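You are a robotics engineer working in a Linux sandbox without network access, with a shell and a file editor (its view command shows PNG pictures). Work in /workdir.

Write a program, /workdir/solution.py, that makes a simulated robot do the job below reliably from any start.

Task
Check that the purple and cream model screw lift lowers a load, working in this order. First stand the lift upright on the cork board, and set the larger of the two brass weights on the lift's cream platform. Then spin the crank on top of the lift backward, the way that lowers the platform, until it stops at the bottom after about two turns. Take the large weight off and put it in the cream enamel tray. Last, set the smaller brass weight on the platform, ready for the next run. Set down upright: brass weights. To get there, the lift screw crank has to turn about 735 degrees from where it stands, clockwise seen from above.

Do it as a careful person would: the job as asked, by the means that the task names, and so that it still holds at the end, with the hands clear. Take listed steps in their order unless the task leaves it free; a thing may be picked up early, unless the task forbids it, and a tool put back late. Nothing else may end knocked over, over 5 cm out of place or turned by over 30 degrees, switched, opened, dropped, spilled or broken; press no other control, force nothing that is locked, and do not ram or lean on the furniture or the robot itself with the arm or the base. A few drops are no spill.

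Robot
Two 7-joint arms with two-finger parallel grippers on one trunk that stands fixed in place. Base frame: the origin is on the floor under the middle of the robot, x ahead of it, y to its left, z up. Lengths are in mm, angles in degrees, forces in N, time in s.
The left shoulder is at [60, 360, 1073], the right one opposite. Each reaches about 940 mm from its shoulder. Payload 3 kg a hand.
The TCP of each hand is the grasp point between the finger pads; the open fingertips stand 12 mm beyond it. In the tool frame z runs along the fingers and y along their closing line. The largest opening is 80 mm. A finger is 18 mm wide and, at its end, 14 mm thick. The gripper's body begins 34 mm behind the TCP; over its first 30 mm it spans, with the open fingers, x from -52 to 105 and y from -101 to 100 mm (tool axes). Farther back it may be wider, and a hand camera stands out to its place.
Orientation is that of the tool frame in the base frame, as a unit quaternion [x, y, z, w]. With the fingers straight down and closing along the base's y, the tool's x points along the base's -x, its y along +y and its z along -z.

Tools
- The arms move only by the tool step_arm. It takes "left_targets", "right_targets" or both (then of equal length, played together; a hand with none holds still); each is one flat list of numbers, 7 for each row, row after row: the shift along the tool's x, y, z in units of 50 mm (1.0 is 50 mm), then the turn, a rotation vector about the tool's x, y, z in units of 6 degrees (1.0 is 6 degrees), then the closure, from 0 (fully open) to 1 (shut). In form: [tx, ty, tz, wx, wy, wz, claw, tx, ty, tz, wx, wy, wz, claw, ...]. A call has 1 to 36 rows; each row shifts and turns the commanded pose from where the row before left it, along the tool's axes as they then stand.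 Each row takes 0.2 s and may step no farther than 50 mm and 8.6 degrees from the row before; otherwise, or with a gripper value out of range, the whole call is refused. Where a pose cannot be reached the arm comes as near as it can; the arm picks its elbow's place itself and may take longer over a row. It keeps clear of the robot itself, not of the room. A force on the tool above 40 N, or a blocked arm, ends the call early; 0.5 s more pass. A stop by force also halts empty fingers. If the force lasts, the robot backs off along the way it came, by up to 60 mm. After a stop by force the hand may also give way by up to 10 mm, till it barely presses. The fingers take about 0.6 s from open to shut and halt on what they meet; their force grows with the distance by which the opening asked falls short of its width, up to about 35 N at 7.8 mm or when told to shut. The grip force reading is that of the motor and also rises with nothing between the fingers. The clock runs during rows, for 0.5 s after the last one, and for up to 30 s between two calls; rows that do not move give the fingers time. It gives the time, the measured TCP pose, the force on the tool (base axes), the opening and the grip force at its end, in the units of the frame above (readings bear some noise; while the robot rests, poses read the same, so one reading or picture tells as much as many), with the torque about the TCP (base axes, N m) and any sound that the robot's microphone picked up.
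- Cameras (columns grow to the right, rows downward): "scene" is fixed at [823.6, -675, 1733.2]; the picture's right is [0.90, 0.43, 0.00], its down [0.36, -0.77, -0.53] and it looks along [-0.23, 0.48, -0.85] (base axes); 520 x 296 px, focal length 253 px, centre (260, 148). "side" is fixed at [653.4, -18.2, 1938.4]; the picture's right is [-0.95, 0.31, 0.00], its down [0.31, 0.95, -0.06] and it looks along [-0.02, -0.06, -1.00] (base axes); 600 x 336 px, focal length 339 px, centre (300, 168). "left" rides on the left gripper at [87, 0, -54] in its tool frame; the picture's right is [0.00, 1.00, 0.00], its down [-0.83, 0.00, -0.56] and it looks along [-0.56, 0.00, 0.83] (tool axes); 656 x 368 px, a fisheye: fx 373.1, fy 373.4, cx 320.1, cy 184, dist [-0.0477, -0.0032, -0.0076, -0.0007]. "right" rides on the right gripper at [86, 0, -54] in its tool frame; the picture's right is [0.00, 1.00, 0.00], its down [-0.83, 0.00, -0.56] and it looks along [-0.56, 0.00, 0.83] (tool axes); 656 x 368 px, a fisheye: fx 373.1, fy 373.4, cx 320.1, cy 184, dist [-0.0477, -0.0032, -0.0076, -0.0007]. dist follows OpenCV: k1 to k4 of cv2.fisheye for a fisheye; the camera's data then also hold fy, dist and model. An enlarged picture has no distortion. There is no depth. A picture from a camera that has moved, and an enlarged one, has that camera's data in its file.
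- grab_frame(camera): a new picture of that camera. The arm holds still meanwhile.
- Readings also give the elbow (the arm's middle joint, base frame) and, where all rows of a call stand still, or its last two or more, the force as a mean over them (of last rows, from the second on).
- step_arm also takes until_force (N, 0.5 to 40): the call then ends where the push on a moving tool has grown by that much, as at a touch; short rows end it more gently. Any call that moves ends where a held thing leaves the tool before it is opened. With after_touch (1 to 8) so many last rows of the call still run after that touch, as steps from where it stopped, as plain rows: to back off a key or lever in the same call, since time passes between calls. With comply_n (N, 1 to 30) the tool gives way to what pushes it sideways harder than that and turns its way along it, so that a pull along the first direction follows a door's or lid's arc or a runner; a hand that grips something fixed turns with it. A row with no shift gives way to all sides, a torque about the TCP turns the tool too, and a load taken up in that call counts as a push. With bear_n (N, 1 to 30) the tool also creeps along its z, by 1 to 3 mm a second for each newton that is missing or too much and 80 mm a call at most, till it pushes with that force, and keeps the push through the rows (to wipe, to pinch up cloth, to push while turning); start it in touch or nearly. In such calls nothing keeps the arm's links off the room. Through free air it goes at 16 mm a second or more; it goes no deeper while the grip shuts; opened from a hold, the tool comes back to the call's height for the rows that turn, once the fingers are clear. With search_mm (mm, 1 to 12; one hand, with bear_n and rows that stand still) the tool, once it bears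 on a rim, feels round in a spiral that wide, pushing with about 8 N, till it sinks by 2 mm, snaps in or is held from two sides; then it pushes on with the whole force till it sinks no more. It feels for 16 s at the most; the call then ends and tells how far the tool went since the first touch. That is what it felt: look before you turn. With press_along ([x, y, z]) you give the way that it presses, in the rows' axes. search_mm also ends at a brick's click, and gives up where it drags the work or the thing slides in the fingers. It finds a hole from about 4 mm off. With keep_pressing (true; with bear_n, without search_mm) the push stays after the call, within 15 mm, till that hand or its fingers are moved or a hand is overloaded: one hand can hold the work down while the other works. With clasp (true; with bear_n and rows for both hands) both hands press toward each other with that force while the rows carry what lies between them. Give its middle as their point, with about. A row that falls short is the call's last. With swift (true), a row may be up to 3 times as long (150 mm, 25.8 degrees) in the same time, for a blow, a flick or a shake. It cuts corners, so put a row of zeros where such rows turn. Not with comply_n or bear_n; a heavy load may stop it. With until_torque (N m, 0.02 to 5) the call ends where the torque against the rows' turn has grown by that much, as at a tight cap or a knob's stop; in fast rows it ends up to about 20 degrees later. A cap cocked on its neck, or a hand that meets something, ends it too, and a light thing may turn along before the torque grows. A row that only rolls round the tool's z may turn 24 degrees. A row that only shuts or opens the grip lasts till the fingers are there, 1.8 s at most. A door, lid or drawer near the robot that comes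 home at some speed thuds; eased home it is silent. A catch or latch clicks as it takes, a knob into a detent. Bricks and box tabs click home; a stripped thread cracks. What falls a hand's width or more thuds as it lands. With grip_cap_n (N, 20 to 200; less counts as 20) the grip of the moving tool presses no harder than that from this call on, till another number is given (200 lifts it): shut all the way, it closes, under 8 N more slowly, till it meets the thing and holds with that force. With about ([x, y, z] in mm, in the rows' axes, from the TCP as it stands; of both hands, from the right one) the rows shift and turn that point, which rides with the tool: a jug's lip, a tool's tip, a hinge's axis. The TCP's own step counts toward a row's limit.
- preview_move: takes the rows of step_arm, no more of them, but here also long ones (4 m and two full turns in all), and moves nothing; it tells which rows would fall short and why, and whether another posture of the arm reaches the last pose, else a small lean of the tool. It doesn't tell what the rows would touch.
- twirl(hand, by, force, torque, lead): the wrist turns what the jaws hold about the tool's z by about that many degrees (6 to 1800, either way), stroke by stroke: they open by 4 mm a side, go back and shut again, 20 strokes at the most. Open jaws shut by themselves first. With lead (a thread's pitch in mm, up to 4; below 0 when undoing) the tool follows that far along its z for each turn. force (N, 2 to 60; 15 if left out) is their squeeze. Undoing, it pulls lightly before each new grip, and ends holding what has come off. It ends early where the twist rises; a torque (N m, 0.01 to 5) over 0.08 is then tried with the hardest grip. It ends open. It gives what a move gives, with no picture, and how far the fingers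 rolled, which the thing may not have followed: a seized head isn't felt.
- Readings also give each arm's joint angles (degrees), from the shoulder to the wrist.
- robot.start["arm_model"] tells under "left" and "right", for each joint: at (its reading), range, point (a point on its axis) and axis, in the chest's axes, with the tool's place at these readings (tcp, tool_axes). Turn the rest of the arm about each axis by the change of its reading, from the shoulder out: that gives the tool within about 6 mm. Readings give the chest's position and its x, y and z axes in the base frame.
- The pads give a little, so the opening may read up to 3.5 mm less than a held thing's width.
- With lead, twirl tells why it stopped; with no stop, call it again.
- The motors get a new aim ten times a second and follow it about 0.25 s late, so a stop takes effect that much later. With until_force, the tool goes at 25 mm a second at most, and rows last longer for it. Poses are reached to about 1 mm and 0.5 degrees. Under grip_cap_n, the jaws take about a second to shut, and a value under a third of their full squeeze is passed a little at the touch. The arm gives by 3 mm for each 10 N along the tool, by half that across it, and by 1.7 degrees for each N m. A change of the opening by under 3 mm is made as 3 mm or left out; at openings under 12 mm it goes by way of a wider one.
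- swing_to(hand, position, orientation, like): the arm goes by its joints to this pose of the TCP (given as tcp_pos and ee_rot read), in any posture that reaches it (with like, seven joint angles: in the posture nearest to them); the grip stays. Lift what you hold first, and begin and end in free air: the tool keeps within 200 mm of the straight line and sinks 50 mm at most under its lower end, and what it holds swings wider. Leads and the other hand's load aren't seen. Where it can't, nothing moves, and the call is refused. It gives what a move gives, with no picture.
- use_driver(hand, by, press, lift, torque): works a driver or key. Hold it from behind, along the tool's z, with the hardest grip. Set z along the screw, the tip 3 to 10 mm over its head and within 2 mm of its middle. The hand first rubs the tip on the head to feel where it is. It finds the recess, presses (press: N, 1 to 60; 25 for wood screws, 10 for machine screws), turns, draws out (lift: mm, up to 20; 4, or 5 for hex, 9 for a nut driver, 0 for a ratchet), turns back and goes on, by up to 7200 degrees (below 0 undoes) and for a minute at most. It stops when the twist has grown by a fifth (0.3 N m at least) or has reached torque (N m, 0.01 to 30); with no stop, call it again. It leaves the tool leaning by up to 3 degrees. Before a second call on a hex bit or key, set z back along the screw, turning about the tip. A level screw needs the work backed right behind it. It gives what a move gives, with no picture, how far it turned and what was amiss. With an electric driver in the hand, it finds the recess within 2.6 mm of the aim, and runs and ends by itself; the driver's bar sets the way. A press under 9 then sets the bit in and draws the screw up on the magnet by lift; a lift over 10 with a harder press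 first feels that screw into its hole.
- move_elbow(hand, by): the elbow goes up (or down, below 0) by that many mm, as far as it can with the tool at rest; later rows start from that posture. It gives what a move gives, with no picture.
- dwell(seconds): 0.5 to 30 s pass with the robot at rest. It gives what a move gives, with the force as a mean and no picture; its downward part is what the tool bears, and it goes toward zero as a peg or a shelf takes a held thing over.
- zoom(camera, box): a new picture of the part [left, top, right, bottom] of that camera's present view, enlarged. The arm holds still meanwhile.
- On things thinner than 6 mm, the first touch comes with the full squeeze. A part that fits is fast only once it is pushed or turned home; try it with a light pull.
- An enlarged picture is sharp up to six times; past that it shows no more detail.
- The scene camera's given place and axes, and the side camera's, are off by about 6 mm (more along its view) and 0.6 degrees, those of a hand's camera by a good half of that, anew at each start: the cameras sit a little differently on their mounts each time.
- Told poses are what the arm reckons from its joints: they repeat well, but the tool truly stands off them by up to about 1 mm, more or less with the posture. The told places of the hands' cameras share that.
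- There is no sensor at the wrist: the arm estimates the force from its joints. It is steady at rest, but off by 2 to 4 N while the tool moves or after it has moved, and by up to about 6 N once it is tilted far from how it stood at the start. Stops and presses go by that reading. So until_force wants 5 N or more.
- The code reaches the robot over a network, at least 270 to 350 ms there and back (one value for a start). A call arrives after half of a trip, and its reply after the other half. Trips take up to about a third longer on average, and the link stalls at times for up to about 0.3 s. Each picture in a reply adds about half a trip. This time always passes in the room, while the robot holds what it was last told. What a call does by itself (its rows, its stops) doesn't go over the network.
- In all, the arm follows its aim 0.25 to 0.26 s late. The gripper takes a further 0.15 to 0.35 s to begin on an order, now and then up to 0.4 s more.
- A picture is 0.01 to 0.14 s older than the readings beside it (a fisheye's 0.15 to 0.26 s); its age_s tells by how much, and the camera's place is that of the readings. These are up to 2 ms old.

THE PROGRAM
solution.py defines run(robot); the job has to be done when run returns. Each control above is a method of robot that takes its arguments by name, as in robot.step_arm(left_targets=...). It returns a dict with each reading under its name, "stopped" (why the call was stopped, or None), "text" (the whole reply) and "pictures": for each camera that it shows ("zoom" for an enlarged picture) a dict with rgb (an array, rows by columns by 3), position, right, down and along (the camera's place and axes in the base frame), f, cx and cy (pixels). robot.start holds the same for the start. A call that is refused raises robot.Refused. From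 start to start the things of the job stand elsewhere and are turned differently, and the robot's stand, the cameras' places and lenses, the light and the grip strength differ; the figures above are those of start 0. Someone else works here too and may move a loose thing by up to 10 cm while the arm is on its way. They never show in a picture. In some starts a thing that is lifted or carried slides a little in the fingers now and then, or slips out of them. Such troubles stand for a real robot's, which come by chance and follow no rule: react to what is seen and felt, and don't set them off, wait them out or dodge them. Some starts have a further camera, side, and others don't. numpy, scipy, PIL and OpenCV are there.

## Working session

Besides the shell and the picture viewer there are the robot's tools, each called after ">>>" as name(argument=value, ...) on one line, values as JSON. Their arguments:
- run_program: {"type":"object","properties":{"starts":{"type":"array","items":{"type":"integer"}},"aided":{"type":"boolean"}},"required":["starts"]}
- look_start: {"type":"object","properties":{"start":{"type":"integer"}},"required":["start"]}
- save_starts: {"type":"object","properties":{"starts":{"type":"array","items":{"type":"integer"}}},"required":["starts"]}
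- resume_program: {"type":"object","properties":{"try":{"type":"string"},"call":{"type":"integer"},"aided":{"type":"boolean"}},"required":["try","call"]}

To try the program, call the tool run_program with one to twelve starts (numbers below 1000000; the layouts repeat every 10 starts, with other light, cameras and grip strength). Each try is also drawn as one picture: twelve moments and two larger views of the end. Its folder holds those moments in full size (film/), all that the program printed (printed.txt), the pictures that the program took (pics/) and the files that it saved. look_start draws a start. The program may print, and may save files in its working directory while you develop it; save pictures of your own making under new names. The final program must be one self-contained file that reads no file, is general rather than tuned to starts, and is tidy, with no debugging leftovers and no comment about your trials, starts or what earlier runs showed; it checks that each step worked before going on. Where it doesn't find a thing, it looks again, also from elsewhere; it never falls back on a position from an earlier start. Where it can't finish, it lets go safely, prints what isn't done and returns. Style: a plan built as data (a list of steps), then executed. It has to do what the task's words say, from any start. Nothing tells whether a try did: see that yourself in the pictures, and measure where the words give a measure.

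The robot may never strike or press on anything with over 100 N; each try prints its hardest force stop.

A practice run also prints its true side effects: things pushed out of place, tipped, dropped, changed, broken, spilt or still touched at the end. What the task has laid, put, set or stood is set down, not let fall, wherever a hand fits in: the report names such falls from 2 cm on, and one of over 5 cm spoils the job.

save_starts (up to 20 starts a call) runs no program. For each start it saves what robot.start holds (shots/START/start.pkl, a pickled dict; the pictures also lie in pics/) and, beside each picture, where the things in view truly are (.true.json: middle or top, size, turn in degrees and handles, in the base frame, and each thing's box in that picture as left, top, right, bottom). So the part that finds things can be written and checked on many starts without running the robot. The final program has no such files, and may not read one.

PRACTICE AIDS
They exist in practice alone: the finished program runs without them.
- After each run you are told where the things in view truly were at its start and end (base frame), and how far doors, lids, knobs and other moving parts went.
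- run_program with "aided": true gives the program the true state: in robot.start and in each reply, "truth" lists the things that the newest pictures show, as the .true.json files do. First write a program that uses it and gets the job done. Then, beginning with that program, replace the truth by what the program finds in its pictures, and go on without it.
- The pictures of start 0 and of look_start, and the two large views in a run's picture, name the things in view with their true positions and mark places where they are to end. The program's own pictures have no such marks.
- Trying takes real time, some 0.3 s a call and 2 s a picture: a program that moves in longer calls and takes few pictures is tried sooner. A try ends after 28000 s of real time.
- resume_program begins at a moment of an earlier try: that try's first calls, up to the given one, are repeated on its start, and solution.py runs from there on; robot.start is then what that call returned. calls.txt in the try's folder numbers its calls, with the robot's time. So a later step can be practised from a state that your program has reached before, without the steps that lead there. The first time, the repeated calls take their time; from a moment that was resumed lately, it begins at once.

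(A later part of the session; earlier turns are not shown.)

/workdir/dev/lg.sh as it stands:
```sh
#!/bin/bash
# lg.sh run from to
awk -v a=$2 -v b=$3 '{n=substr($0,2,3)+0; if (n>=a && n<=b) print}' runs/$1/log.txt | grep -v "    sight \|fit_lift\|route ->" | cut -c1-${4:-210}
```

```bash
cd /workdir; dev/lg.sh 008_start100 25 135 200 | grep -v "crank_travel\|confirm\|transfers\|let_go"
```

```text
[ 25   49.2]    TRUTH model screw lift [709.0, 232.0, 831.0] -> [710.0, 233.0, 851.0] -76.0 tilt 0
[ 26   49.2]   sag lift 0.89 [0. 0. 0.]
[ 27   54.2]    TRUTH model screw lift [710.0, 233.0, 851.0] -> [588.0, 64.0, 858.0] -23.0 tilt 1
[ 27   54.2] INJECT ([571.7 110.3 914.8] -23.8 6.9) False
[ 28   56.0]    TRUTH model screw lift [588.0, 64.0, 858.0] -> [590.0, 67.0, 835.0] -24.0 tilt 4
[ 32   61.9]    arm left 3 {} stop: - [566.5, 111.5, 966.9] F [-0.7, 0.4, -1.6] o 0.0 J [ 14   8  12 128  -4  38   5] 
[ 32   61.9] PRINT Setback in 'stand the lift on the cork board': injected drop
[ 33   63.3]    arm left 3 {} stop: - [566.5, 111.4, 966.9] F [-0.6, 0.4, -1.6] o 0.0 J [ 14   8  12 128  -4  38   5] 
[ 36   67.0]   find  left lift -> ([587.4  63.1 764.8] -23.6) 
[ 38   70.4]   find  left cork board -> ([ 669.4 -123.1  760. ] 76.5) 
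[ 39   70.4] carry  lift T9.6 left g([-34.  37. 127.] 0.0 14.0) take([571.  110.7 891.8] -23.6 14.0) put([651.9 -65.5 895. ] -18.8 14.0) z915
[ 42   79.2]    arm left 4 {'until_force': 10} stop: - [559.1, 115.7, 944.5] F [-1.2, 1.7, 0.5] o 63.5 J [ 11   7  14 135  -6  24   7] 
[ 44   82.8]    arm left 4 {'until_force': 10} stop: - [570.9, 110.4, 891.8] F [-0.2, 0.9, 0.3] o 63.5 J [ 13  16  12 133 -11  18  10] 
[ 46   85.5]    TRUTH model screw lift [590.0, 67.0, 835.0] -> [590.0, 60.0, 835.0] -27.0 tilt 5
[ 46   85.5]    arm left 3 {} stop: - [570.8, 110.8, 891.6] F [-1.1, 2.2, 0.3] o 25.5 J [ 13  16  12 133 -10  18  10] 
[ 47   87.0]    TRUTH model screw lift [590.0, 60.0, 835.0] -> [590.0, 62.0, 856.0] -26.0 tilt 3
[ 48   87.0]    TRUTH model screw lift [590.0, 62.0, 856.0] -> [590.0, 61.0, 856.0] -26.0 tilt 4
[ 48   87.0]   sag lift 0.69 [0. 0. 2.]
[ 49   90.0]    TRUTH model screw lift [590.0, 61.0, 856.0] -> [633.0, -26.0, 856.0] -23.0 tilt 4
[ 50   90.0]   sag lift 0.74 [0. 0. 4.]
[ 51   92.8]    TRUTH model screw lift [633.0, -26.0, 857.0] -> [674.0, -114.0, 857.0] -21.0 tilt 3
[ 52   92.8]   sag lift 0.80 [0. 0. 4.]
[ 54   94.5]   sag lift 0.80 [0. 0. 4.]
[ 55   97.6]    TRUTH model screw lift [674.0, -114.0, 857.0] -> [675.0, -113.0, 842.0] -21.0 tilt 3
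[ 55   97.6]    arm left 12 {'until_force': 6.0} stop: stopped in row 9 (left hand): the force on the tool changed by as much as w [652.6, -65.3, 900.7] F [-0.5, 0.3, -3.1] o 25.5 J [ 28  37   9  95 -
[ 56   99.5]    TRUTH model screw lift [675.0, -113.0, 842.0] -> [676.0, -113.0, 839.0] -21.0 tilt 0
[ 59  102.8]   find  left lift -> ([ 674.3 -112.7  767.6] -20.9) 
[ 61  105.7]   find  left cork board -> ([ 669.  -120.9  760. ] 76.0) 
[ 61  105.7] perform  [set the large weight on the platform   [large weight ] 10]
[ 69  122.9]   find  right lift -> ([ 675.7 -112.9  768. ] -20.9) 
[ 73  130.6]   find  right large weight -> ([ 618.2 -361.   760. ] 0.0) 
[ 77  140.4]    arm right 4 {'until_force': 10} stop: - [592.1, -361.6, 826.7] F [-1.4, -0.3, 2.4] o 52.0 J [  0  23   0 145   0 -16  -1] 
[ 79  144.2]    arm right 4 {'until_force': 10} stop: - [619.0, -361.1, 777.4] F [-2.2, -0.5, 0.7] o 52.0 J [ -1  34   1 137   0 -18   0] 
[ 81  146.8]    arm right 3 {} stop: - [618.3, -360.5, 777.6] F [-2.2, 0.3, 0.1] o 31.5 J [  0  34   0 137   0 -18   0] 
[ 82  148.3]    TRUTH large brass weight [619.0, -361.0, 780.0] -> [619.0, -361.0, 803.0] 65.0 tilt 0
[ 83  148.3]   sag large weight 0.91 [0. 0. 0.]
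[ 84  151.5]    TRUTH large brass weight [619.0, -361.0, 803.0] -> [633.0, -276.0, 808.0] 99.0 tilt 1
[ 85  154.6]    TRUTH large brass weight [633.0, -276.0, 808.0] -> [634.0, -275.0, 805.0] 116.0 tilt 72
[ 85  154.6] INJECT ([ 632.4 -276.6  805.2] 34.2 -45.0) True
[ 86  156.2]    TRUTH large brass weight [634.0, -275.0, 805.0] -> [650.0, -265.0, 776.0] 140.0 tilt 128
[ 90  162.3]    arm right 3 {} stop: - [655.0, -260.8, 845.8] F [-0.4, 1.2, 0.0] o 0.0 J [  7  55  12  67 -22 102 -13] 
[ 90  162.3] PRINT Setback in 'set the large weight on the platform': injected drop
[ 91  163.8]    arm right 3 {} stop: - [655.0, -260.8, 845.7] F [-0.6, 1.1, 0.0] o 0.0 J [  7  55  12  67 -22 102 -13] 
[ 93  167.4] PRINT Setback in 'set the large weight on the platform': the right hand did not arrive (out of reach)
[ 95  169.5] PRINT Setback in 'set the large weight on the platform': the right hand did not arrive (out of reach)
[ 97  171.7] PRINT Setback in 'set the large weight on the platform': the right hand did not arrive (out of reach)
[ 99  173.9] PRINT Setback in 'set the large weight on the platform': the right hand did not arrive (out of reach)
[102  177.3]   find  right lift -> ([ 675.4 -112.3  768.1] -20.9) 
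[106  184.4]   find  right large weight -> ([ 647.  -269.3  760. ] 0.0) 
[107  184.4] carry  large weight T13.9 right g([ 0.  0. 18.] 0.0 27.0) take([ 647.  -269.3  778. ] 80.8 27.0) put([ 670.  -126.6  824.1] 68.9 27.0) z806
[110  194.6]    arm right 5 {'until_force': 10} stop: - [642.9, -294.0, 826.8] F [-1.4, -1.0, 1.5] o 52.0 J [  27   32  -26  118   62   46 -125] 
[112  198.3]    arm right 4 {'until_force': 10} stop: - [647.5, -269.2, 778.3] F [-3.9, 0.4, 2.0] o 52.0 J [  26   38  -21  114   68   43 -129] 
[114  200.7]    TRUTH large brass weight [650.0, -265.0, 776.0] -> [652.0, -265.0, 776.0] 140.0 tilt 127
[114  200.7]    arm right 3 {} stop: - [647.3, -269.3, 778.3] F [-3.8, 0.0, 1.9] o 39.8 J [  26   38  -21  114   68   43 -129] 
[114  200.7] PRINT Setback in 'set the large weight on the platform': the fingers did not close on the large weight
[115  202.2]    arm right 3 {} stop: - [647.3, -269.3, 778.3] F [-3.7, 0.0, 1.9] o 39.8 J [  26   38  -21  114   68   43 -129] 
[116  203.5]    arm right 36 {'until_force': 6.0} stop: stopped in row 2 (right hand): the force on the tool changed by as much as  [647.4, -269.6, 778.3] F [-3.3, 0.1, 2.0] o 39.8 J [  27   39  -23  
[117  205.4]    TRUTH large brass weight [652.0, -265.0, 776.0] -> [655.0, -268.0, 776.0] 140.0 tilt 128
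[120  210.4]   find  right lift -> ([ 675.6 -111.9  768. ] -20.9) 
[124  217.7]   find  right large weight -> ([ 655.4 -270.2  760. ] -102.0) 
[125  217.7] carry  large weight T5.9 right g([ 0.  0. 18.] 180.0 -33.0) take([ 655.4 -270.2  778. ] 78.0 -33.0) put([ 600. -360.  778.] 144.0 31.0) z806
[128  226.9]    arm right 4 {'until_force': 10} stop: - [661.6, -241.2, 824.4] F [1.2, 1.9, 0.2] o 43.8 J [ 50  48 -37  98  -2  59 -58] 
[130  230.7]    TRUTH large brass weight [655.0, -268.0, 776.0] -> [655.0, -286.0, 776.0] 157.0 tilt 90
[130  230.7]    arm right 4 {'until_force': 10} stop: - [655.8, -269.5, 778.2] F [-0.7, 1.1, 2.2] o 43.8 J [ 47  51 -35 101  -1  52 -58] 
[131  230.7] PRINT Setback in 'set the large weight on the platform': the large weight is no longer where it was
[134  235.9]   find  right lift -> ([ 675.5 -112.8  768.2] -20.9) 
```

```bash
cd /workdir; ls dev runs; wc -l dev/p*.py; cat dev/build.sh dev/lg.sh dev/cfg.py dev/inj.py dev/dbg.py
```

```text
dev:
build.sh
cam.py
cfg.py
dbg.py
e1.py
e2.py
e3.py
ed.py
inj.py
lg.sh
lib.py
load.py
mont.py
old
p1_base.py
p2_sight.py
p3_arm.py
p4_scene.py
p5_job.py
plan.py
sheet.py
t1.py
t10.py
t11.py
t12.py
t13.py
t14.py
t15.py
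t16.py
t17.py
t18.py
t19.py
t2.py
t20.py
t21.py
t22.py
t23.py
t24.py
t3.py
t4.py
t5.py
t6.py
t7.py
t8.py
t9.py
v1
xlib.py

runs:
002_start0
003_start2
004_start2
005_start1
005_start10
005_start3
005_start4
005_start5
005_start6
005_start7
005_start8
005_start9
006_start1
006_start9
007_start12
007_start13
007_start14
007_start15
007_start16
007_start17
007_start18
007_start20
007_start21
007_start9
008_start100
008_start102
008_start104
008_start107
  155 dev/p1_base.py
  392 dev/p2_sight.py
  185 dev/p3_arm.py
  250 dev/p4_scene.py
  360 dev/p5_job.py
   19 dev/plan.py
 1361 total
#!/bin/bash
cd /workdir && cat dev/p1_base.py dev/p2_sight.py dev/p3_arm.py dev/p4_scene.py dev/p5_job.py "$@" > solution.py && python -c "exec(open('solution.py').read())" && wc -l solution.py
#!/bin/bash
# lg.sh run from to
awk -v a=$2 -v b=$3 '{n=substr($0,2,3)+0; if (n>=a && n<=b) print}' runs/$1/log.txt | grep -v "    sight \|fit_lift\|route ->" | cut -c1-${4:-210}
INJECT = {('lift', False): 'drop', ('large weight', False): 'tip', ('large weight', True): 'tip', ('small weight', True): 'tip'}


# ======== dev injector: MODE is set by the build
_rng = np.random.default_rng(); _done = set()
_go = Hand.go
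_carry = Job.carry
def _inject(job, thing, transfer, waypoints, tip):
    _, hand, grip, take, put = transfer
    job.take(thing, transfer)
    path = between([hand.pose, *waypoints], 16, 5); sc = job.scene
    ks = list(range(2, len(path)))
    if thing is LIFT:
        ks = [k for k in ks if -110 < sc.board_margin(path[k].carries(grip)) < -55] or ks
    if tip:
        ks = [k for k in ks if all(sc.crowding(hand.points(path[k]._replace(tilt=t), 50), thing) < 20 and hand.strain(path[k]._replace(tilt=t)) < 8 for t in (0, -20, -45))] or ks[:1]
        near = [k for k in ks if sc.distances(path[k].at - 35 * UP, thing).min() < 45]
        ks = near or ks
    k = int(_rng.choice(ks)); hand.go(*path[:k + 1], step=17, turn=6)
    if tip: hand.go(hand.pose._replace(tilt=grip.tilt - 72))
    _log('INJECT', _fmt(hand.pose), tip)
    hand.set_opening(thing.grip_width + 14); hand.robot.dwell(seconds=1.0)
    hand.move(hand.pose.moved(12 * UP)); hand.move(hand.pose.backed(40)); hand.set_opening(0)
    sc.places[thing] = path[k].carries(grip)
    raise Setback('injected drop')
def _carry2(job, thing, transfer, waypoints):
    key = (thing.name, job.scene.crank < 100)
    what = INJECT.get(key)
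    if what and key not in _done:
        try: _inject(job, thing, transfer, waypoints, what == 'tip')
        except Setback as e:
            if 'injected' in str(e): _done.add(key)
            raise
    return _carry(job, thing, transfer, waypoints)
Job.carry = _carry2


# ======== dev wrapper
import pickle, time, traceback, builtins
np.set_printoptions(precision=1, suppress=True, linewidth=250)
_state = dict(clock=0, n=0, T={}, calls=0)
def _log(*a):
    open('log.txt', 'a').write(f"[{_state['calls']:3d} {_state['clock']:6.1f}] " + ' '.join(str(x) for x in a) + '\n')
def print(*a):
    _log('PRINT', *a); builtins.print(*a)
def _fmt(x):
    if isinstance(x, Thing): return x.name + ('' if x in THINGS else '(lying)')
    if isinstance(x, Hand): return x.side
    if isinstance(x, (Pose, Place)): return f"({np.round(x.at, 1)} " + ' '.join(f'{v:.1f}' for v in x[1:]) + ')'
    if isinstance(x, Sighting): return f"{x.score:.2f}{_fmt(x.place)}"
    if isinstance(x, Transfer): return f"T{x.cost:.1f} {x.hand.side} g{_fmt(x.grip)} take{_fmt(x.take)} put{_fmt(x.put)}"
    if isinstance(x, (float, np.floating)): return f'{x:.2f}'
    if isinstance(x, list) and x and isinstance(x[0], Pose): return 'z%.0f' % x[3].at[2]
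    if isinstance(x, (list, tuple)): return '[' + ' '.join(_fmt(y) for y in x[:8]) + ']'
    if isinstance(x, (View, Scene, Job)) or callable(x): return ''
    return str(x)
def _truth(rep):
    T = _state['T']
    for t in rep.get('truth') or []:
        k = t['name'] + ('.top' if 'top' in t else ''); new = t.get('centre', t.get('top'))
        if k in T and any(w in k for w in ('model screw', 'cork', 'weight', 'tray')):
            old = T[k].get('centre', T[k].get('top'))
            if np.linalg.norm(np.subtract(old, new)) > 2.5 or T[k].get('tilt') != t.get('tilt'): _log('   TRUTH', k, old, '->', new, t['yaw'], 'tilt', t.get('tilt'))
        if k == 'lift screw crank' and k in T and abs(T[k]['now'] - t['now']) > 1: _log('   TRUTH crank', t['now'])
        T[k] = t
class _Proxy:
    def __init__(self, robot): self._r = robot; self.start = robot.start; self.Refused = robot.Refused; _truth(robot.start)
    def __getattr__(self, name):
        def call(**kw):
            rep = getattr(self._r, name)(**kw); _state['calls'] += 1; _state['clock'] = rep.get('clock', _state['clock']); _truth(rep)
            if name == 'step_arm':
                side = 'left' if 'left_targets' in kw else 'right'; rows = np.reshape(kw[side + '_targets'], (-1, 7))
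                if rep['stopped'] or rows[-1, 6] == 1 and not rows[:, :6].any() or 'until_force' in kw or any(w in rep['text'] for w in ('thud', 'heard', 'sound')):
                    _log('   arm', side, len(rows), {k: v for k, v in kw.items() if 'targets' not in k}, 'stop:', (rep['stopped'] or '-')[:75], rep[side + '_tcp_pos'], 'F', rep[side + '_contact_force'], 'o', rep[side + '_opening'], 'J', np.round(rep[side + '_joint angles']).astype(int), rep.get('sound', ''))
            if name == 'preview_move' and 'fall short' in rep['text']: _log('   preview', rep['text'][:500])
            return rep
        return call
def _trace(owner, name, before=False, args=True, result=_fmt):
    f = getattr(owner, name) if owner else globals()[name]
    def g(*a, **k):
        if before: _log(name, *(_fmt(x) for x in a))
        t = time.process_time(); r = f(*a, **k)
        if not before: _log('  ' + name, *((_fmt(x) for x in a) if args else ()), '->', result(r), f'{time.process_time() - t:.1f}s' if time.process_time() - t > 1.5 else '')
        return r
    setattr(owner, name, g) if owner else globals().__setitem__(name, g)
_trace(Job, 'find')
for _n in ('carry', 'let_go'): _trace(Job, _n, before=True)
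_trace(None, 'crank_travel', args=False)
_shifted = sight_shifted
def sight_shifted(view, thing, place, shifts, reluctance):
    r = _shifted(view, thing, place, shifts, reluctance); kind = 'sag' if shifts[:, 2].any() else 'confirm'
    pickle.dump(dict(kind=kind, thing=thing.name, lying=thing not in THINGS, place=tuple(place)), open(f"x{_state['calls']:03d}.pkl", 'wb'))
    _log('  ' + kind, _fmt(thing), f'{r.score:.2f}', r.place.at - place.at)
    return r
_trace(None, 'fit_lift', args=False)
_trace(None, 'route', args=False, result=lambda r: 'ok' if r else None)
_trace(None, 'transfers', args=False, result=lambda r: [round(float(t.cost), 1) for t in r[:3]])
_trace(Job, 'perform', before=True)
_sight = sight
def sight(view, thing, near, play):
    r = _sight(view, thing, near, play)
    if play in (110, 35) and (thing in (LIFT, BOARD, TRAY) or _state.get('v')): _log('    sight', _fmt(thing), _fmt(r))
    return r
_best_of = best_of
_look = Hand.look
def _look2(self, target=None, radius=0):
    v = _look(self, target, radius); _state['n'] += 1
    pickle.dump(dict(pic=v.picture, axes=v.tool_axes, pose=tuple(self.pose), side=self.side, truth=dict(_state['T']), opening=self.read('opening'), mount=self.mount, wood=self.wood), open(f"c{_state['calls']:03d}.pkl", 'wb'))
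    return v
Hand.look = _look2
_run = run
def run(robot):
    try: _run(_Proxy(robot))
    except Exception: _log(traceback.format_exc()); raise
    _log('END cpu %.0f' % time.process_time())
```

```bash
cd /workdir; cat dev/p1_base.py dev/p2_sight.py
```

```text
"""Test run of the model screw lift.

The left hand stands the lift on the cork board. The right hand loads it, cranks it down in short
strokes, and changes the weights. All is found with the hands' cameras. PLAN, at the end, lists the
steps. Lengths are in mm, angles in degrees, forces in N.
"""
import itertools
from dataclasses import dataclass
from typing import Callable, NamedTuple

import cv2
import numpy as np
from scipy.optimize import least_squares
from scipy.spatial import KDTree
from scipy.spatial.transform import Rotation

UP = np.array([0.0, 0.0, 1.0])


class Setback(Exception):
    """An action did not come out as planned; its step may be tried again."""


# ---------------------------------------------------------------- geometry

def vec(*values):
    return np.array(values, float)


def turn_z(angle):
    c, s = np.cos(np.radians(angle)), np.sin(np.radians(angle))
    return np.array([[c, -s, 0], [s, c, 0], [0, 0, 1]])


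def heading(angle):
    return turn_z(angle)[:, 0]


def bearing(vector):
    return float(np.degrees(np.arctan2(vector[1], vector[0])))


def wrap(angle, around=0.0):
    return (angle - around + 180) % 360 - 180 + around


def gap(a, b):
    """Horizontal distance of two points."""
    return float(np.hypot(a[0] - b[0], a[1] - b[1]))


def grid(*axes):
    return np.array(list(itertools.product(*axes)), float)


def rectangle(length, width, z=0.0, y=0.0):
    return np.array([[i * length / 2, y + j * width / 2, z] for i, j in ((-1, -1), (1, -1), (1, 1), (-1, 1))])


def prism(outline, low, high):
    return np.vstack([outline + low * UP, outline + high * UP])


def cylinder(width, low, high):
    return prism(np.array([heading(angle) * width / 2 for angle in range(0, 360, 15)]), low, high)


class Place(NamedTuple):
    """Where a thing stands: the middle of its foot, and its turn about the vertical."""
    at: np.ndarray
    yaw: float = 0.0

    def world(self, points):
        return np.asarray(points, float) @ turn_z(self.yaw).T + self.at

    def local(self, points):
        return (np.asarray(points, float) - self.at) @ turn_z(self.yaw)

    def moved(self, shift):
        return self._replace(at=self.at + shift)


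class Box(NamedTuple):
    """An upright block in a thing's own frame, from its lowest to its highest corner."""
    low: np.ndarray
    high: np.ndarray

    @classmethod
    def around(cls, points):
        return cls(np.min(points, axis=0), np.max(points, axis=0))

    def distance(self, points):
        outside = np.maximum(self.low - points, points - self.high)
        return np.linalg.norm(np.maximum(outside, 0), axis=-1) + np.minimum(outside.max(axis=-1), 0)

    def margin(self, points):
        """How far the points all stay inside the block's outline, seen from above."""
        return float(np.minimum(points - self.low, self.high - points)[..., :2].min())

    def points(self, spacing):
        return grid(*(np.linspace(a, b, int((b - a) / spacing) + 2) for a, b in zip(self.low, self.high)))


def block(size, low, high, x=0.0, y=0.0):
    return Box.around(prism(rectangle(*size), low, high) + [x, y, 0])


class Pose(NamedTuple):
    """A hand's pose with a level closing line: the fingers lean by tilt from straight down toward yaw."""
    at: np.ndarray
    yaw: float
    tilt: float

    @property
    def axes(self):
        c, s = np.cos(np.radians(self.tilt)), np.sin(np.radians(self.tilt))
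        return turn_z(self.yaw) @ np.array([[-c, 0, s], [0, 1, 0], [-s, 0, -c]])

    def world(self, points):
        return points @ self.axes.T + self.at

    def moved(self, shift):
        return self._replace(at=self.at + shift)

    def backed(self, distance):
        return self.moved(-distance * self.axes[:, 2])

    def at_height(self, z):
        return self._replace(at=vec(self.at[0], self.at[1], z))

    def turned(self, angle, centre):
        return Pose(centre + turn_z(angle) @ (self.at - centre), self.yaw + angle, self.tilt)

    def toward(self, other, part):
        return Pose(*(a + (b - a) * part for a, b in zip(self, other)))

    def on(self, place):
        """This pose, given in a thing's frame, with the thing at that place."""
        return Pose(place.world(self.at), place.yaw + self.yaw, self.tilt)

    def carries(self, grip):
        """The place of a thing that a hand in this pose holds by that grip."""
        yaw = self.yaw - grip.yaw
        return Place(self.at - turn_z(yaw) @ grip.at, yaw)


def between(poses, step, turn):
    """Poses from the first through the others, no more than step and turn apart; the first is left out."""
    path = []
    for start, end in itertools.pairwise(poses):
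        count = max(np.linalg.norm(end.at - start.at) / step,
                    np.hypot(end.yaw - start.yaw, end.tilt - start.tilt) / turn)
        count = int(np.ceil(count - 1e-6))
        path += [start.toward(end, k / count) for k in range(1, count + 1)]
    return path


# ---------------------------------------------------------------- pictures

def blur(image, sigma):
    return cv2.GaussianBlur(image, (0, 0), sigma)


def disc(radius):
    return cv2.getStructuringElement(cv2.MORPH_ELLIPSE, (2 * radius + 1,) * 2)


def sample(image, pixels):
    """The image's values at pixels [..., (column, row)]; zero outside."""
    flat = pixels.reshape(-1, pixels.shape[-2], 2).astype(np.float32)
    values = cv2.remap(image, flat, None, cv2.INTER_LINEAR, borderValue=0)
    return values.reshape(pixels.shape[:-1] + image.shape[2:])


def ramp(value, low, high):
    """-0.5 at low or beyond, 0.5 at high or beyond."""
    return np.clip((value - low) / (high - low), 0, 1) - 0.5


def wood_colour(rgb):
    """The logarithm of the bench's colour in a wide picture: the reference for all other colours."""
    logs = np.log(np.asarray(rgb, np.float32).reshape(-1, 3) + 8)
    warmth = logs[:, 0] - logs[:, 2]
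    wooden = (warmth > 0.5) & (warmth < 1.5) & (logs[:, 0] > np.percentile(logs[:, 0], 50))
    return np.median(logs[wooden] if wooden.sum() > 1000 else logs, axis=0)


class View:
    """A hand camera's picture. The mount is the camera's error in tool axes: shift, then turn."""

    def __init__(self, picture, tool_axes, mount, wood):
        self.picture, self.tool_axes, self.mount, self.wood = picture, tool_axes, mount, wood
        self.image = np.asarray(picture["rgb"], np.float32)
        self.seen = np.ones(self.image.shape[:2], np.float32)
        told = np.array([picture["right"], picture["down"], picture["along"]], float).T
        self.told_axes = Rotation.from_matrix(told).as_matrix()
        self.focal = vec(picture["f"], picture.get("fy", picture["f"]))
        self.centre = vec(picture["cx"], picture["cy"])

    def camera(self, mount=None):
        mount = self.mount if mount is None else mount
        turn = Rotation.from_rotvec(self.tool_axes @ mount[3:], degrees=True).as_matrix()
        return self.picture["position"] + self.tool_axes @ mount[:3], turn @ self.told_axes

    def project(self, points, mount=None):
        position, axes = self.camera(mount)
        local = (points - position) @ axes
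        aside = np.linalg.norm(local[..., :2], axis=-1, keepdims=True) + 1e-9
        angle = np.minimum(np.arctan2(aside, local[..., 2:]), 1.4)
        if self.picture.get("model") == "fisheye":
            radius = angle * np.polyval([*self.picture["dist"][::-1], 1], angle ** 2)
        else:
            radius = np.tan(angle)
        return self.centre + self.focal * radius * local[..., :2] / aside

    def on_level(self, pixel, z):
        """The point at height z that a pixel of an undistorted view shows."""
        position, axes = self.camera()
        ray = axes @ np.append((pixel - self.centre) / self.focal, 1)
        return position + ray * (z - position[2]) / ray[2]

    def paint(self, image, points, value):
        """Fills the outline of a convex body."""
        hull = cv2.convexHull(np.round(self.project(points) * 8).astype(np.int32))
        cv2.fillConvexPoly(image, hull, value, shift=3)

    def hide(self, bodies):
        for points in bodies:
            self.paint(self.seen, points, 0)

    def facing(self, point, radius, scale):
        """An undistorted view centred on the point: radius mm to each side, at scale mm a pixel."""
        position, axes = self.camera()
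        distance = np.linalg.norm(point - position)
        turn = Rotation.align_vectors([(point - position) @ axes / distance], [UP])[0].as_matrix()
        half, focal = int(radius / scale), distance / scale
        columns, rows = np.meshgrid(*[np.arange(-half, half + 1) / focal] * 2)
        pixels = self.project(position + np.stack([columns, rows, np.ones_like(rows)], axis=-1) @ (axes @ turn).T)
        source = blur(self.image, max(0.3, 0.45 * self.focal[0] / focal))
        right, down, along = (self.told_axes @ turn).T
        picture = dict(rgb=sample(source, pixels), f=focal, cx=half, cy=half,
                       position=self.picture["position"], right=right, down=down, along=along)
        close = View(picture, self.tool_axes, self.mount, self.wood)
        close.seen = sample(self.seen, pixels)
        return close

    # Colour maps: 0.5 where the material shows, -0.5 where it doesn't, 0 where nothing is seen.

    def tones(self, sigma=0.8):
        """Brightness, warmth and greenness of each pixel, over those of the bench's wood."""
        red, green, blue = cv2.split(np.log(blur(self.image, sigma) + 8) - self.wood)
        return green, red - blue, 2 * green - red - blue

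    def purple(self):
        _, warmth, greenness = self.tones()
        return np.minimum(ramp(greenness, -0.17, -0.29), ramp(warmth, 0.25, 0.05)) * self.seen

    def brass(self):
        brightness, _, greenness = self.tones()
        glare = self.image[..., 1] > 235
        brass = np.minimum(ramp(greenness, 0.05, 0.2), ramp(brightness, -1.9, -1.5))
        return np.where(glare, np.maximum(brass, 0), brass) * self.seen

    def cream(self):
        brightness, warmth, greenness = self.tones()
        pale = np.minimum(ramp(warmth, -0.25, -0.5), ramp(greenness, -0.29, -0.17))
        return np.minimum(pale, ramp(brightness, -1.3, -0.9)) * self.seen

    def black(self):
        brightness, warmth, _ = self.tones()
        return np.minimum(ramp(brightness, -0.9, -1.4), ramp(warmth, -0.1, -0.3)) * self.seen

    def dark(self):
        brightness, _, greenness = self.tones()
        return np.minimum(ramp(brightness, -1.2, -1.7), ramp(greenness, -0.35, -0.2)) * self.seen

    def cork(self):
        """Cork is darker than the wood, and speckled in all directions where wood has a grain."""
        brightness, warmth, greenness = self.tones(0.7)
        brown = (warmth > -0.3) & (np.abs(greenness) < 0.3) & (brightness > -1.3) & (self.seen > 0.9)
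        if not brown.any():
            return np.zeros_like(self.seen)
        dx, dy = (np.clip(slope, -0.06, 0.06) for slope in np.gradient(brightness))
        xx, yy, xy = (blur(product, 4) for product in (dx * dx, dy * dy, dx * dy))
        speckle = cv2.erode(np.log(np.maximum((xx + yy) / 2 - np.hypot((xx - yy) / 2, xy), 1e-9)), disc(4))
        cork = (0.65 * ramp(speckle - np.percentile(speckle[brown], 30), 0.3, 1.5)
                + 0.35 * ramp(brightness - np.percentile(brightness[brown], 65), 0.05, -0.45))
        return (np.where(brown, cork, -0.1) * self.seen).astype(np.float32)


# ---------------------------------------------------------------- the things
# Each is given in its own frame. The lift's x runs along its bridge, its y from platform to mast.

BENCH_HEIGHT = 760.0
HOLE_PITCH = 12.7
BASE_SIZE, BASE_TOP = (140.0, 114.0), 13.0
MAST_SIZE, MAST_Y, MAST_TOP = (78.0, 25.4), 37.0, 141.0
PLATFORM_SIZE, PLATFORM_Y, PLATFORM_LOWEST = (63.5, 63.5), -11.3, 21.7
SCREW_LEAD, SCREW_TURNS = 8.0, 6
CRANK_TOP, CRANK_RADIUS, CRANK_WIDTH = 150.5, 34.0, 12.7   # at the bottom stop it points along x
KNOB_TOP, KNOB_WIDTH = 177.0, 12.0
BOARD_SIZE, BOARD_TOP = (240.0, 200.0), 8.0
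TRAY_SIZE, TRAY_INSIDE, TRAY_FLOOR, TRAY_RIM = (150.0, 100.0), (136.0, 86.0), 3.0, 25.0
LIFT_GRIP, KNOB_GRIP, WEIGHT_GRIP = 127.0, 172.0, 18.0     # the heights at which they are held

BASE_HOLES = grid(np.arange(-5, 6) * HOLE_PITCH, np.arange(-4, 5) * HOLE_PITCH, [BASE_TOP])
PLATFORM_HOLES = grid(np.arange(-2, 3) * HOLE_PITCH, np.arange(-2, 3) * HOLE_PITCH + PLATFORM_Y, [0])
CRANK_ARM = prism(rectangle(CRANK_RADIUS, CRANK_WIDTH), CRANK_TOP - 2, CRANK_TOP) + [CRANK_RADIUS / 2, 0, 0]
CRANK_KNOB = cylinder(KNOB_WIDTH, CRANK_TOP, KNOB_TOP) + [CRANK_RADIUS, 0, 0]


@dataclass(frozen=True, eq=False)
class Thing:
    name: str
    colour: Callable
    shape: list             # convex parts, back to front: 1 shows the colour, -1 doesn't, 0 may
    period: int             # the turn after which it looks the same; 0 for a round thing
    scale: float            # mm a pixel to look at it in
    rim: float              # how much of its surroundings counts
    least_score: float
    grip_width: float = 0
    grip_play: float = 0    # how much wider the fingers open to take it
    lying: "Thing" = None   # how it looks on its side, with its foot along x

    @property
    def bounds(self):
        return Box.around(np.vstack([part for part, _ in self.shape]))

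    def width_in(self, grip):
        """How wide it is between the fingers; only a lying weight may be taken from sides that differ."""
        if grip.yaw % 180 == 0:
            return self.grip_width
        return 2 * max(np.abs(part @ grip.axes[:, 1]).max() for part, _ in self.shape)


def brass_weight(name, width, shoulder, height):
    parts = [cylinder(width, 0, shoulder), cylinder(6, shoulder, height), cylinder(12, height - 7, height)]
    fallen = [part[:, [2, 0, 1]] * [-1, 1, 1] + [WEIGHT_GRIP, 0, width / 2] for part in parts]
    look = dict(name=name, colour=View.brass, scale=0.35, rim=3, least_score=0.42, grip_width=width)
    lying = Thing(shape=[(part, 1) for part in fallen], period=360, grip_play=12, **look)
    return Thing(shape=[(part, 1) for part in parts], period=0, grip_play=20, lying=lying, **look)


LIFT = Thing("lift", View.purple, [
    (prism(rectangle(*BASE_SIZE), 0, BASE_TOP), 1),
    (prism(rectangle(*PLATFORM_SIZE, y=PLATFORM_Y), PLATFORM_LOWEST, 40), 0),
    (rectangle(40, 40, 30, PLATFORM_Y), -1),
    (prism(rectangle(*MAST_SIZE, y=MAST_Y), BASE_TOP, MAST_TOP), 0),
    (rectangle(*MAST_SIZE, MAST_TOP, MAST_Y), 1),
], period=360, scale=1.2, rim=10, least_score=0.55, grip_width=MAST_SIZE[1], grip_play=38)
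BOARD = Thing("cork board", View.cork, [
    (prism(rectangle(*BOARD_SIZE), 0, BOARD_TOP), 1),
    (rectangle(BOARD_SIZE[0] - 70, BOARD_SIZE[1] - 70, BOARD_TOP), 0),
], period=180, scale=1.5, rim=24, least_score=0.4)
TRAY = Thing("tray", View.cream, [(np.vstack([rectangle(*TRAY_INSIDE), rectangle(*TRAY_SIZE, TRAY_RIM)]), 1)],
             period=180, scale=1.2, rim=10, least_score=0.55)
LARGE = brass_weight("large weight", 32.0, 28.0, 41.0)
SMALL = brass_weight("small weight", 25.0, 23.0, 36.0)
WEIGHTS = (LARGE, SMALL)
THINGS = (LIFT, BOARD, TRAY, LARGE, SMALL)


def platform_height(crank):
    """The platform's height over the lift's foot, with the crank so far from its bottom stop."""
    return PLATFORM_LOWEST + SCREW_LEAD * crank / 360


# ---------------------------------------------------------------- finding things in a view

class Sighting(NamedTuple):
    score: float
    place: Place


def best_of(sightings):
    return max(sightings, key=lambda sighting: sighting.score, default=Sighting(0, None))


def stencil(view, shape, place, rim):
    """Weights that give the mean over the shape less the mean over a rim of so many pixels round it."""
    mask, eye = np.zeros(view.seen.shape, np.uint8), view.picture["position"][2] - place.at[2]
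    for part, value in shape:
        view.paint(mask, place.world(part), 2 + (value if part[:, 2].min() < eye else 0))
    inside = mask == 3
    outside = (cv2.dilate(inside.astype(np.uint8), disc(rim)) > 0) & (mask == 0) | (mask == 1)
    return (inside / max(inside.sum(), 1) - outside / max(outside.sum(), 1)).astype(np.float32)


def contrast(view, colours, shape, place, rim):
    """How well a colour map shows the shape at that place, from -1 to 1, judged by the part in view."""
    weights = stencil(view, shape, place, rim)
    inside, outside = ((colours * part).sum() / max((view.seen * part).sum(), 0.12)
                       for part in (np.maximum(weights, 0), np.maximum(-weights, 0)))
    return float(inside - outside)


def close_view(view, thing, near, play):
    """An undistorted view of a thing within play mm of near, and the height that it is centred on."""
    low, high = thing.bounds
    middle = min((low[2] + high[2]) / 2, 40) * UP
    radius = 1.15 * np.linalg.norm(np.maximum(middle - low, high - middle)) + thing.rim
    return view.facing(near + middle, radius + play, thing.scale), middle


def match(view, thing, near, yaws, play):
    """The thing's best fit within play mm of near, at the same height, and at one of the yaws."""
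    close, middle = close_view(view, thing, near, play)
    colours, rim, edge = thing.colour(close), round(thing.rim / thing.scale), int(play / thing.scale)
    fits = []
    for yaw in yaws:
        weights = stencil(close, thing.shape, Place(near, yaw), rim)[edge:-edge, edge:-edge]
        _, score, _, corner = cv2.minMaxLoc(cv2.matchTemplate(colours, weights, cv2.TM_CCORR))
        found = close.on_level(close.centre + corner - edge, near[2] + middle[2])
        fits.append(Sighting(score, Place(found - middle, wrap(yaw))))
    place = best_of(fits).place
    return Sighting(contrast(close, colours, thing.shape, place, rim), place)


def sight(view, thing, near, play):
    """A rough match over all of a thing's turns, then finer ones."""
    found = match(view, thing, near, np.arange(0, thing.period or 1, 10), play)
    for span, step in ((10, 2.5), (2, 0.5)):
        if gap(found.place.at, near) > 4 * play:
            return Sighting(0, Place(near))
        yaws = found.place.yaw + np.arange(-span, span + step, step) if thing.period else [0]
        found = match(view, thing, found.place.at, yaws, 12 * thing.scale)
    return found


def sight_shifted(view, thing, place, shifts, reluctance):
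    """The thing's best fit among shifts of a place; each mm of a shift takes so much off its score."""
    close, _ = close_view(view, thing, place.at, np.abs(shifts).max())
    colours, rim = thing.colour(close), round(thing.rim / thing.scale)
    return best_of(Sighting(contrast(close, colours, thing.shape, place.moved(shift), rim)
                            - reluctance * np.linalg.norm(shift), place.moved(shift)) for shift in shifts)


def bench_map(view, colour, z, cell):
    """Points on the level z that the view shows well, and how much of a colour each shows, from 0 to 1."""
    position = view.camera()[0]
    xs, ys = np.arange(-100, 620, cell), np.arange(-480, 480, cell)
    points = np.stack(np.broadcast_arrays(position[0] + xs[:, None], position[1] + ys, z), axis=-1)
    return points, sample(colour(view) + view.seen / 2, view.project(points))


def search(view, thing, z):
    """Sightings at the spots where a wide view shows the most of a thing's colour, best first."""
    cell = 4
    low, high = thing.bounds
    size = int(min((high - low)[:2]) / cell)
    points, shown = bench_map(view, thing.colour, z + min(high[2] / 2, 15), cell)
    shown = cv2.blur(shown, (size, size)) - cv2.blur(shown, (2 * size, 2 * size)) / 2
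    sightings = []
    for _ in range(4):
        _, amount, _, (column, row) = cv2.minMaxLoc(shown)
        if amount > 0.1:
            sightings.append(sight(view, thing, vec(*points[row, column, :2], z), 10 + size * cell / 2))
            cv2.circle(shown, (column, row), size + 2, 0, -1)
    return sorted(sightings, key=lambda sighting: -sighting.score)


def dark_clutter(view, z):
    """Points on the bench where a wide view shows dark gear."""
    points, shown = bench_map(view, View.black, z, 5)
    return points[cv2.morphologyEx((shown > 0.5).astype(np.uint8), cv2.MORPH_OPEN, disc(2)) > 0]


def hole_strength(image, scale):
    """High at the middle of each dark dot the size of a hole."""
    return blur(image, 2.6 / scale) - blur(image, 1.2 / scale)


def base_holes(view, place):
    """The holes of the lift's base that the view shows: an undistorted view, the holes, their pixels."""
    scale = 0.5
    close = view.facing(place.at + BASE_TOP * UP, 105, scale)
    _, green, blue = cv2.split(close.image)
    purple = blur(close.purple(), 3 / scale) > 0
    strength = hole_strength(blue - 0.7 * green, scale) / (blur(blue, 4 / scale) + 8)
    peaks = (strength == cv2.dilate(strength, np.ones((13, 13)))) & (strength > 0.035) & purple
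    rows, columns = (index + 1 for index in np.nonzero(peaks[1:-1, 1:-1]))
    if len(rows) == 0:
        return close, BASE_HOLES[:0], np.zeros((0, 2))
    dots = np.stack([columns, rows], axis=1).astype(float)
    for axis, (down, right) in enumerate(((0, 1), (1, 0))):
        before, at, after = (strength[rows + k * down, columns + k * right] for k in (-1, 0, 1))
        dots[:, axis] += (before - after) / np.minimum(2 * (before - 2 * at + after), -1e-9)
    expected = close.project(place.world(BASE_HOLES))
    for tolerance in (5.0, 2.5, 1.2):
        distances = np.linalg.norm(expected[:, None] - dots[None], axis=2)
        paired = distances.min(axis=1) < tolerance / scale
        pixels = dots[distances.argmin(axis=1)][paired]
        if paired.sum() >= 8:
            warp, _ = cv2.findHomography(BASE_HOLES[paired, :2], pixels, cv2.LMEDS)
            if warp is not None:
                expected = cv2.perspectiveTransform(BASE_HOLES[None, :, :2], warp)[0]
    return close, BASE_HOLES[paired], pixels


def fit_lift(sets, guess):
    """The lift's place from sets of base holes, the camera's mount, and the misfit in pixels.

    Sets from several sides give the mount anew, from the guessed height; with one set it stays as it is.
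    A lift that stands askew on an edge gets the place of an upright one that is held at the same point."""
    start = np.concatenate([guess.at, [guess.yaw], [0, 0], sets[0][0].mount])
    height, mount = (0.3, [4, 4, 4, 0.4, 0.4, 0.4]) if len(sets) > 1 else (20, [0.001] * 6)
    spread = vec(100, 100, height, 100, 0.004, 0.004, *mount)

    def misfits(x):
        place, slope, errors = Place(x[:3], x[3]), x[4:6], []
        for view, holes, pixels in sets:
            errors.append(view.project(place.world(holes) + np.outer(holes[:, :2] @ slope, UP), x[6:]) - pixels)
        return np.concatenate([np.ravel(np.vstack(errors)), 3 * (x - start) / spread])

    fit = least_squares(misfits, start, x_scale=spread, loss="soft_l1", f_scale=3)
    base, lean = Place(fit.x[:3], wrap(fit.x[3])), vec(*fit.x[4:6], 0) * (BASE_TOP - LIFT_GRIP)
    return Place(base.world(lean), base.yaw), fit.x[6:], np.sqrt(np.mean(fit.fun[:-len(start)] ** 2))


def crank_angle(view, lift):
    """The crank's angle from the lift's x, by its cream arm and black knob."""
    pivot = lift.world([0, MAST_Y, 0])
    close = view.facing(pivot + (CRANK_TOP + 10) * UP, 65, 0.5)
    cream, dark = close.cream(), close.dark()

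    def score(angle):
        place = Place(pivot, lift.yaw + angle)
        return (contrast(close, cream, [(CRANK_ARM, 1), (CRANK_KNOB, 0)], place, 5)
                + 1.2 * contrast(close, dark, [(CRANK_KNOB, 1)], place, 5))

    rough = max(range(0, 360, 3), key=score)
    return float(max(rough + np.arange(-3, 3.5, 0.5), key=score))


def crank_travel(view, lift):
    """How far the crank is from its bottom stop: its angle, with whole turns by the platform's height."""
    scale = 0.5
    close = view.facing(lift.world([0, PLATFORM_Y, 35]), 75, scale)
    strength, cream = np.minimum(hole_strength(close.tones()[0], scale), 0.25), close.cream()

    def score(travel):
        height = platform_height(travel)
        holes = max(sample(strength, close.project(lift.world(PLATFORM_HOLES + (height + play) * UP))).mean()
                    for play in (-0.5, 0, 0.5, 1, 1.5))
        return 8 * holes + contrast(close, cream, [(rectangle(*PLATFORM_SIZE, height, PLATFORM_Y), 1)], lift, 8)

    return float(max(wrap(crank_angle(view, lift), 165) + 360 * np.arange(SCREW_TURNS), key=score))
```

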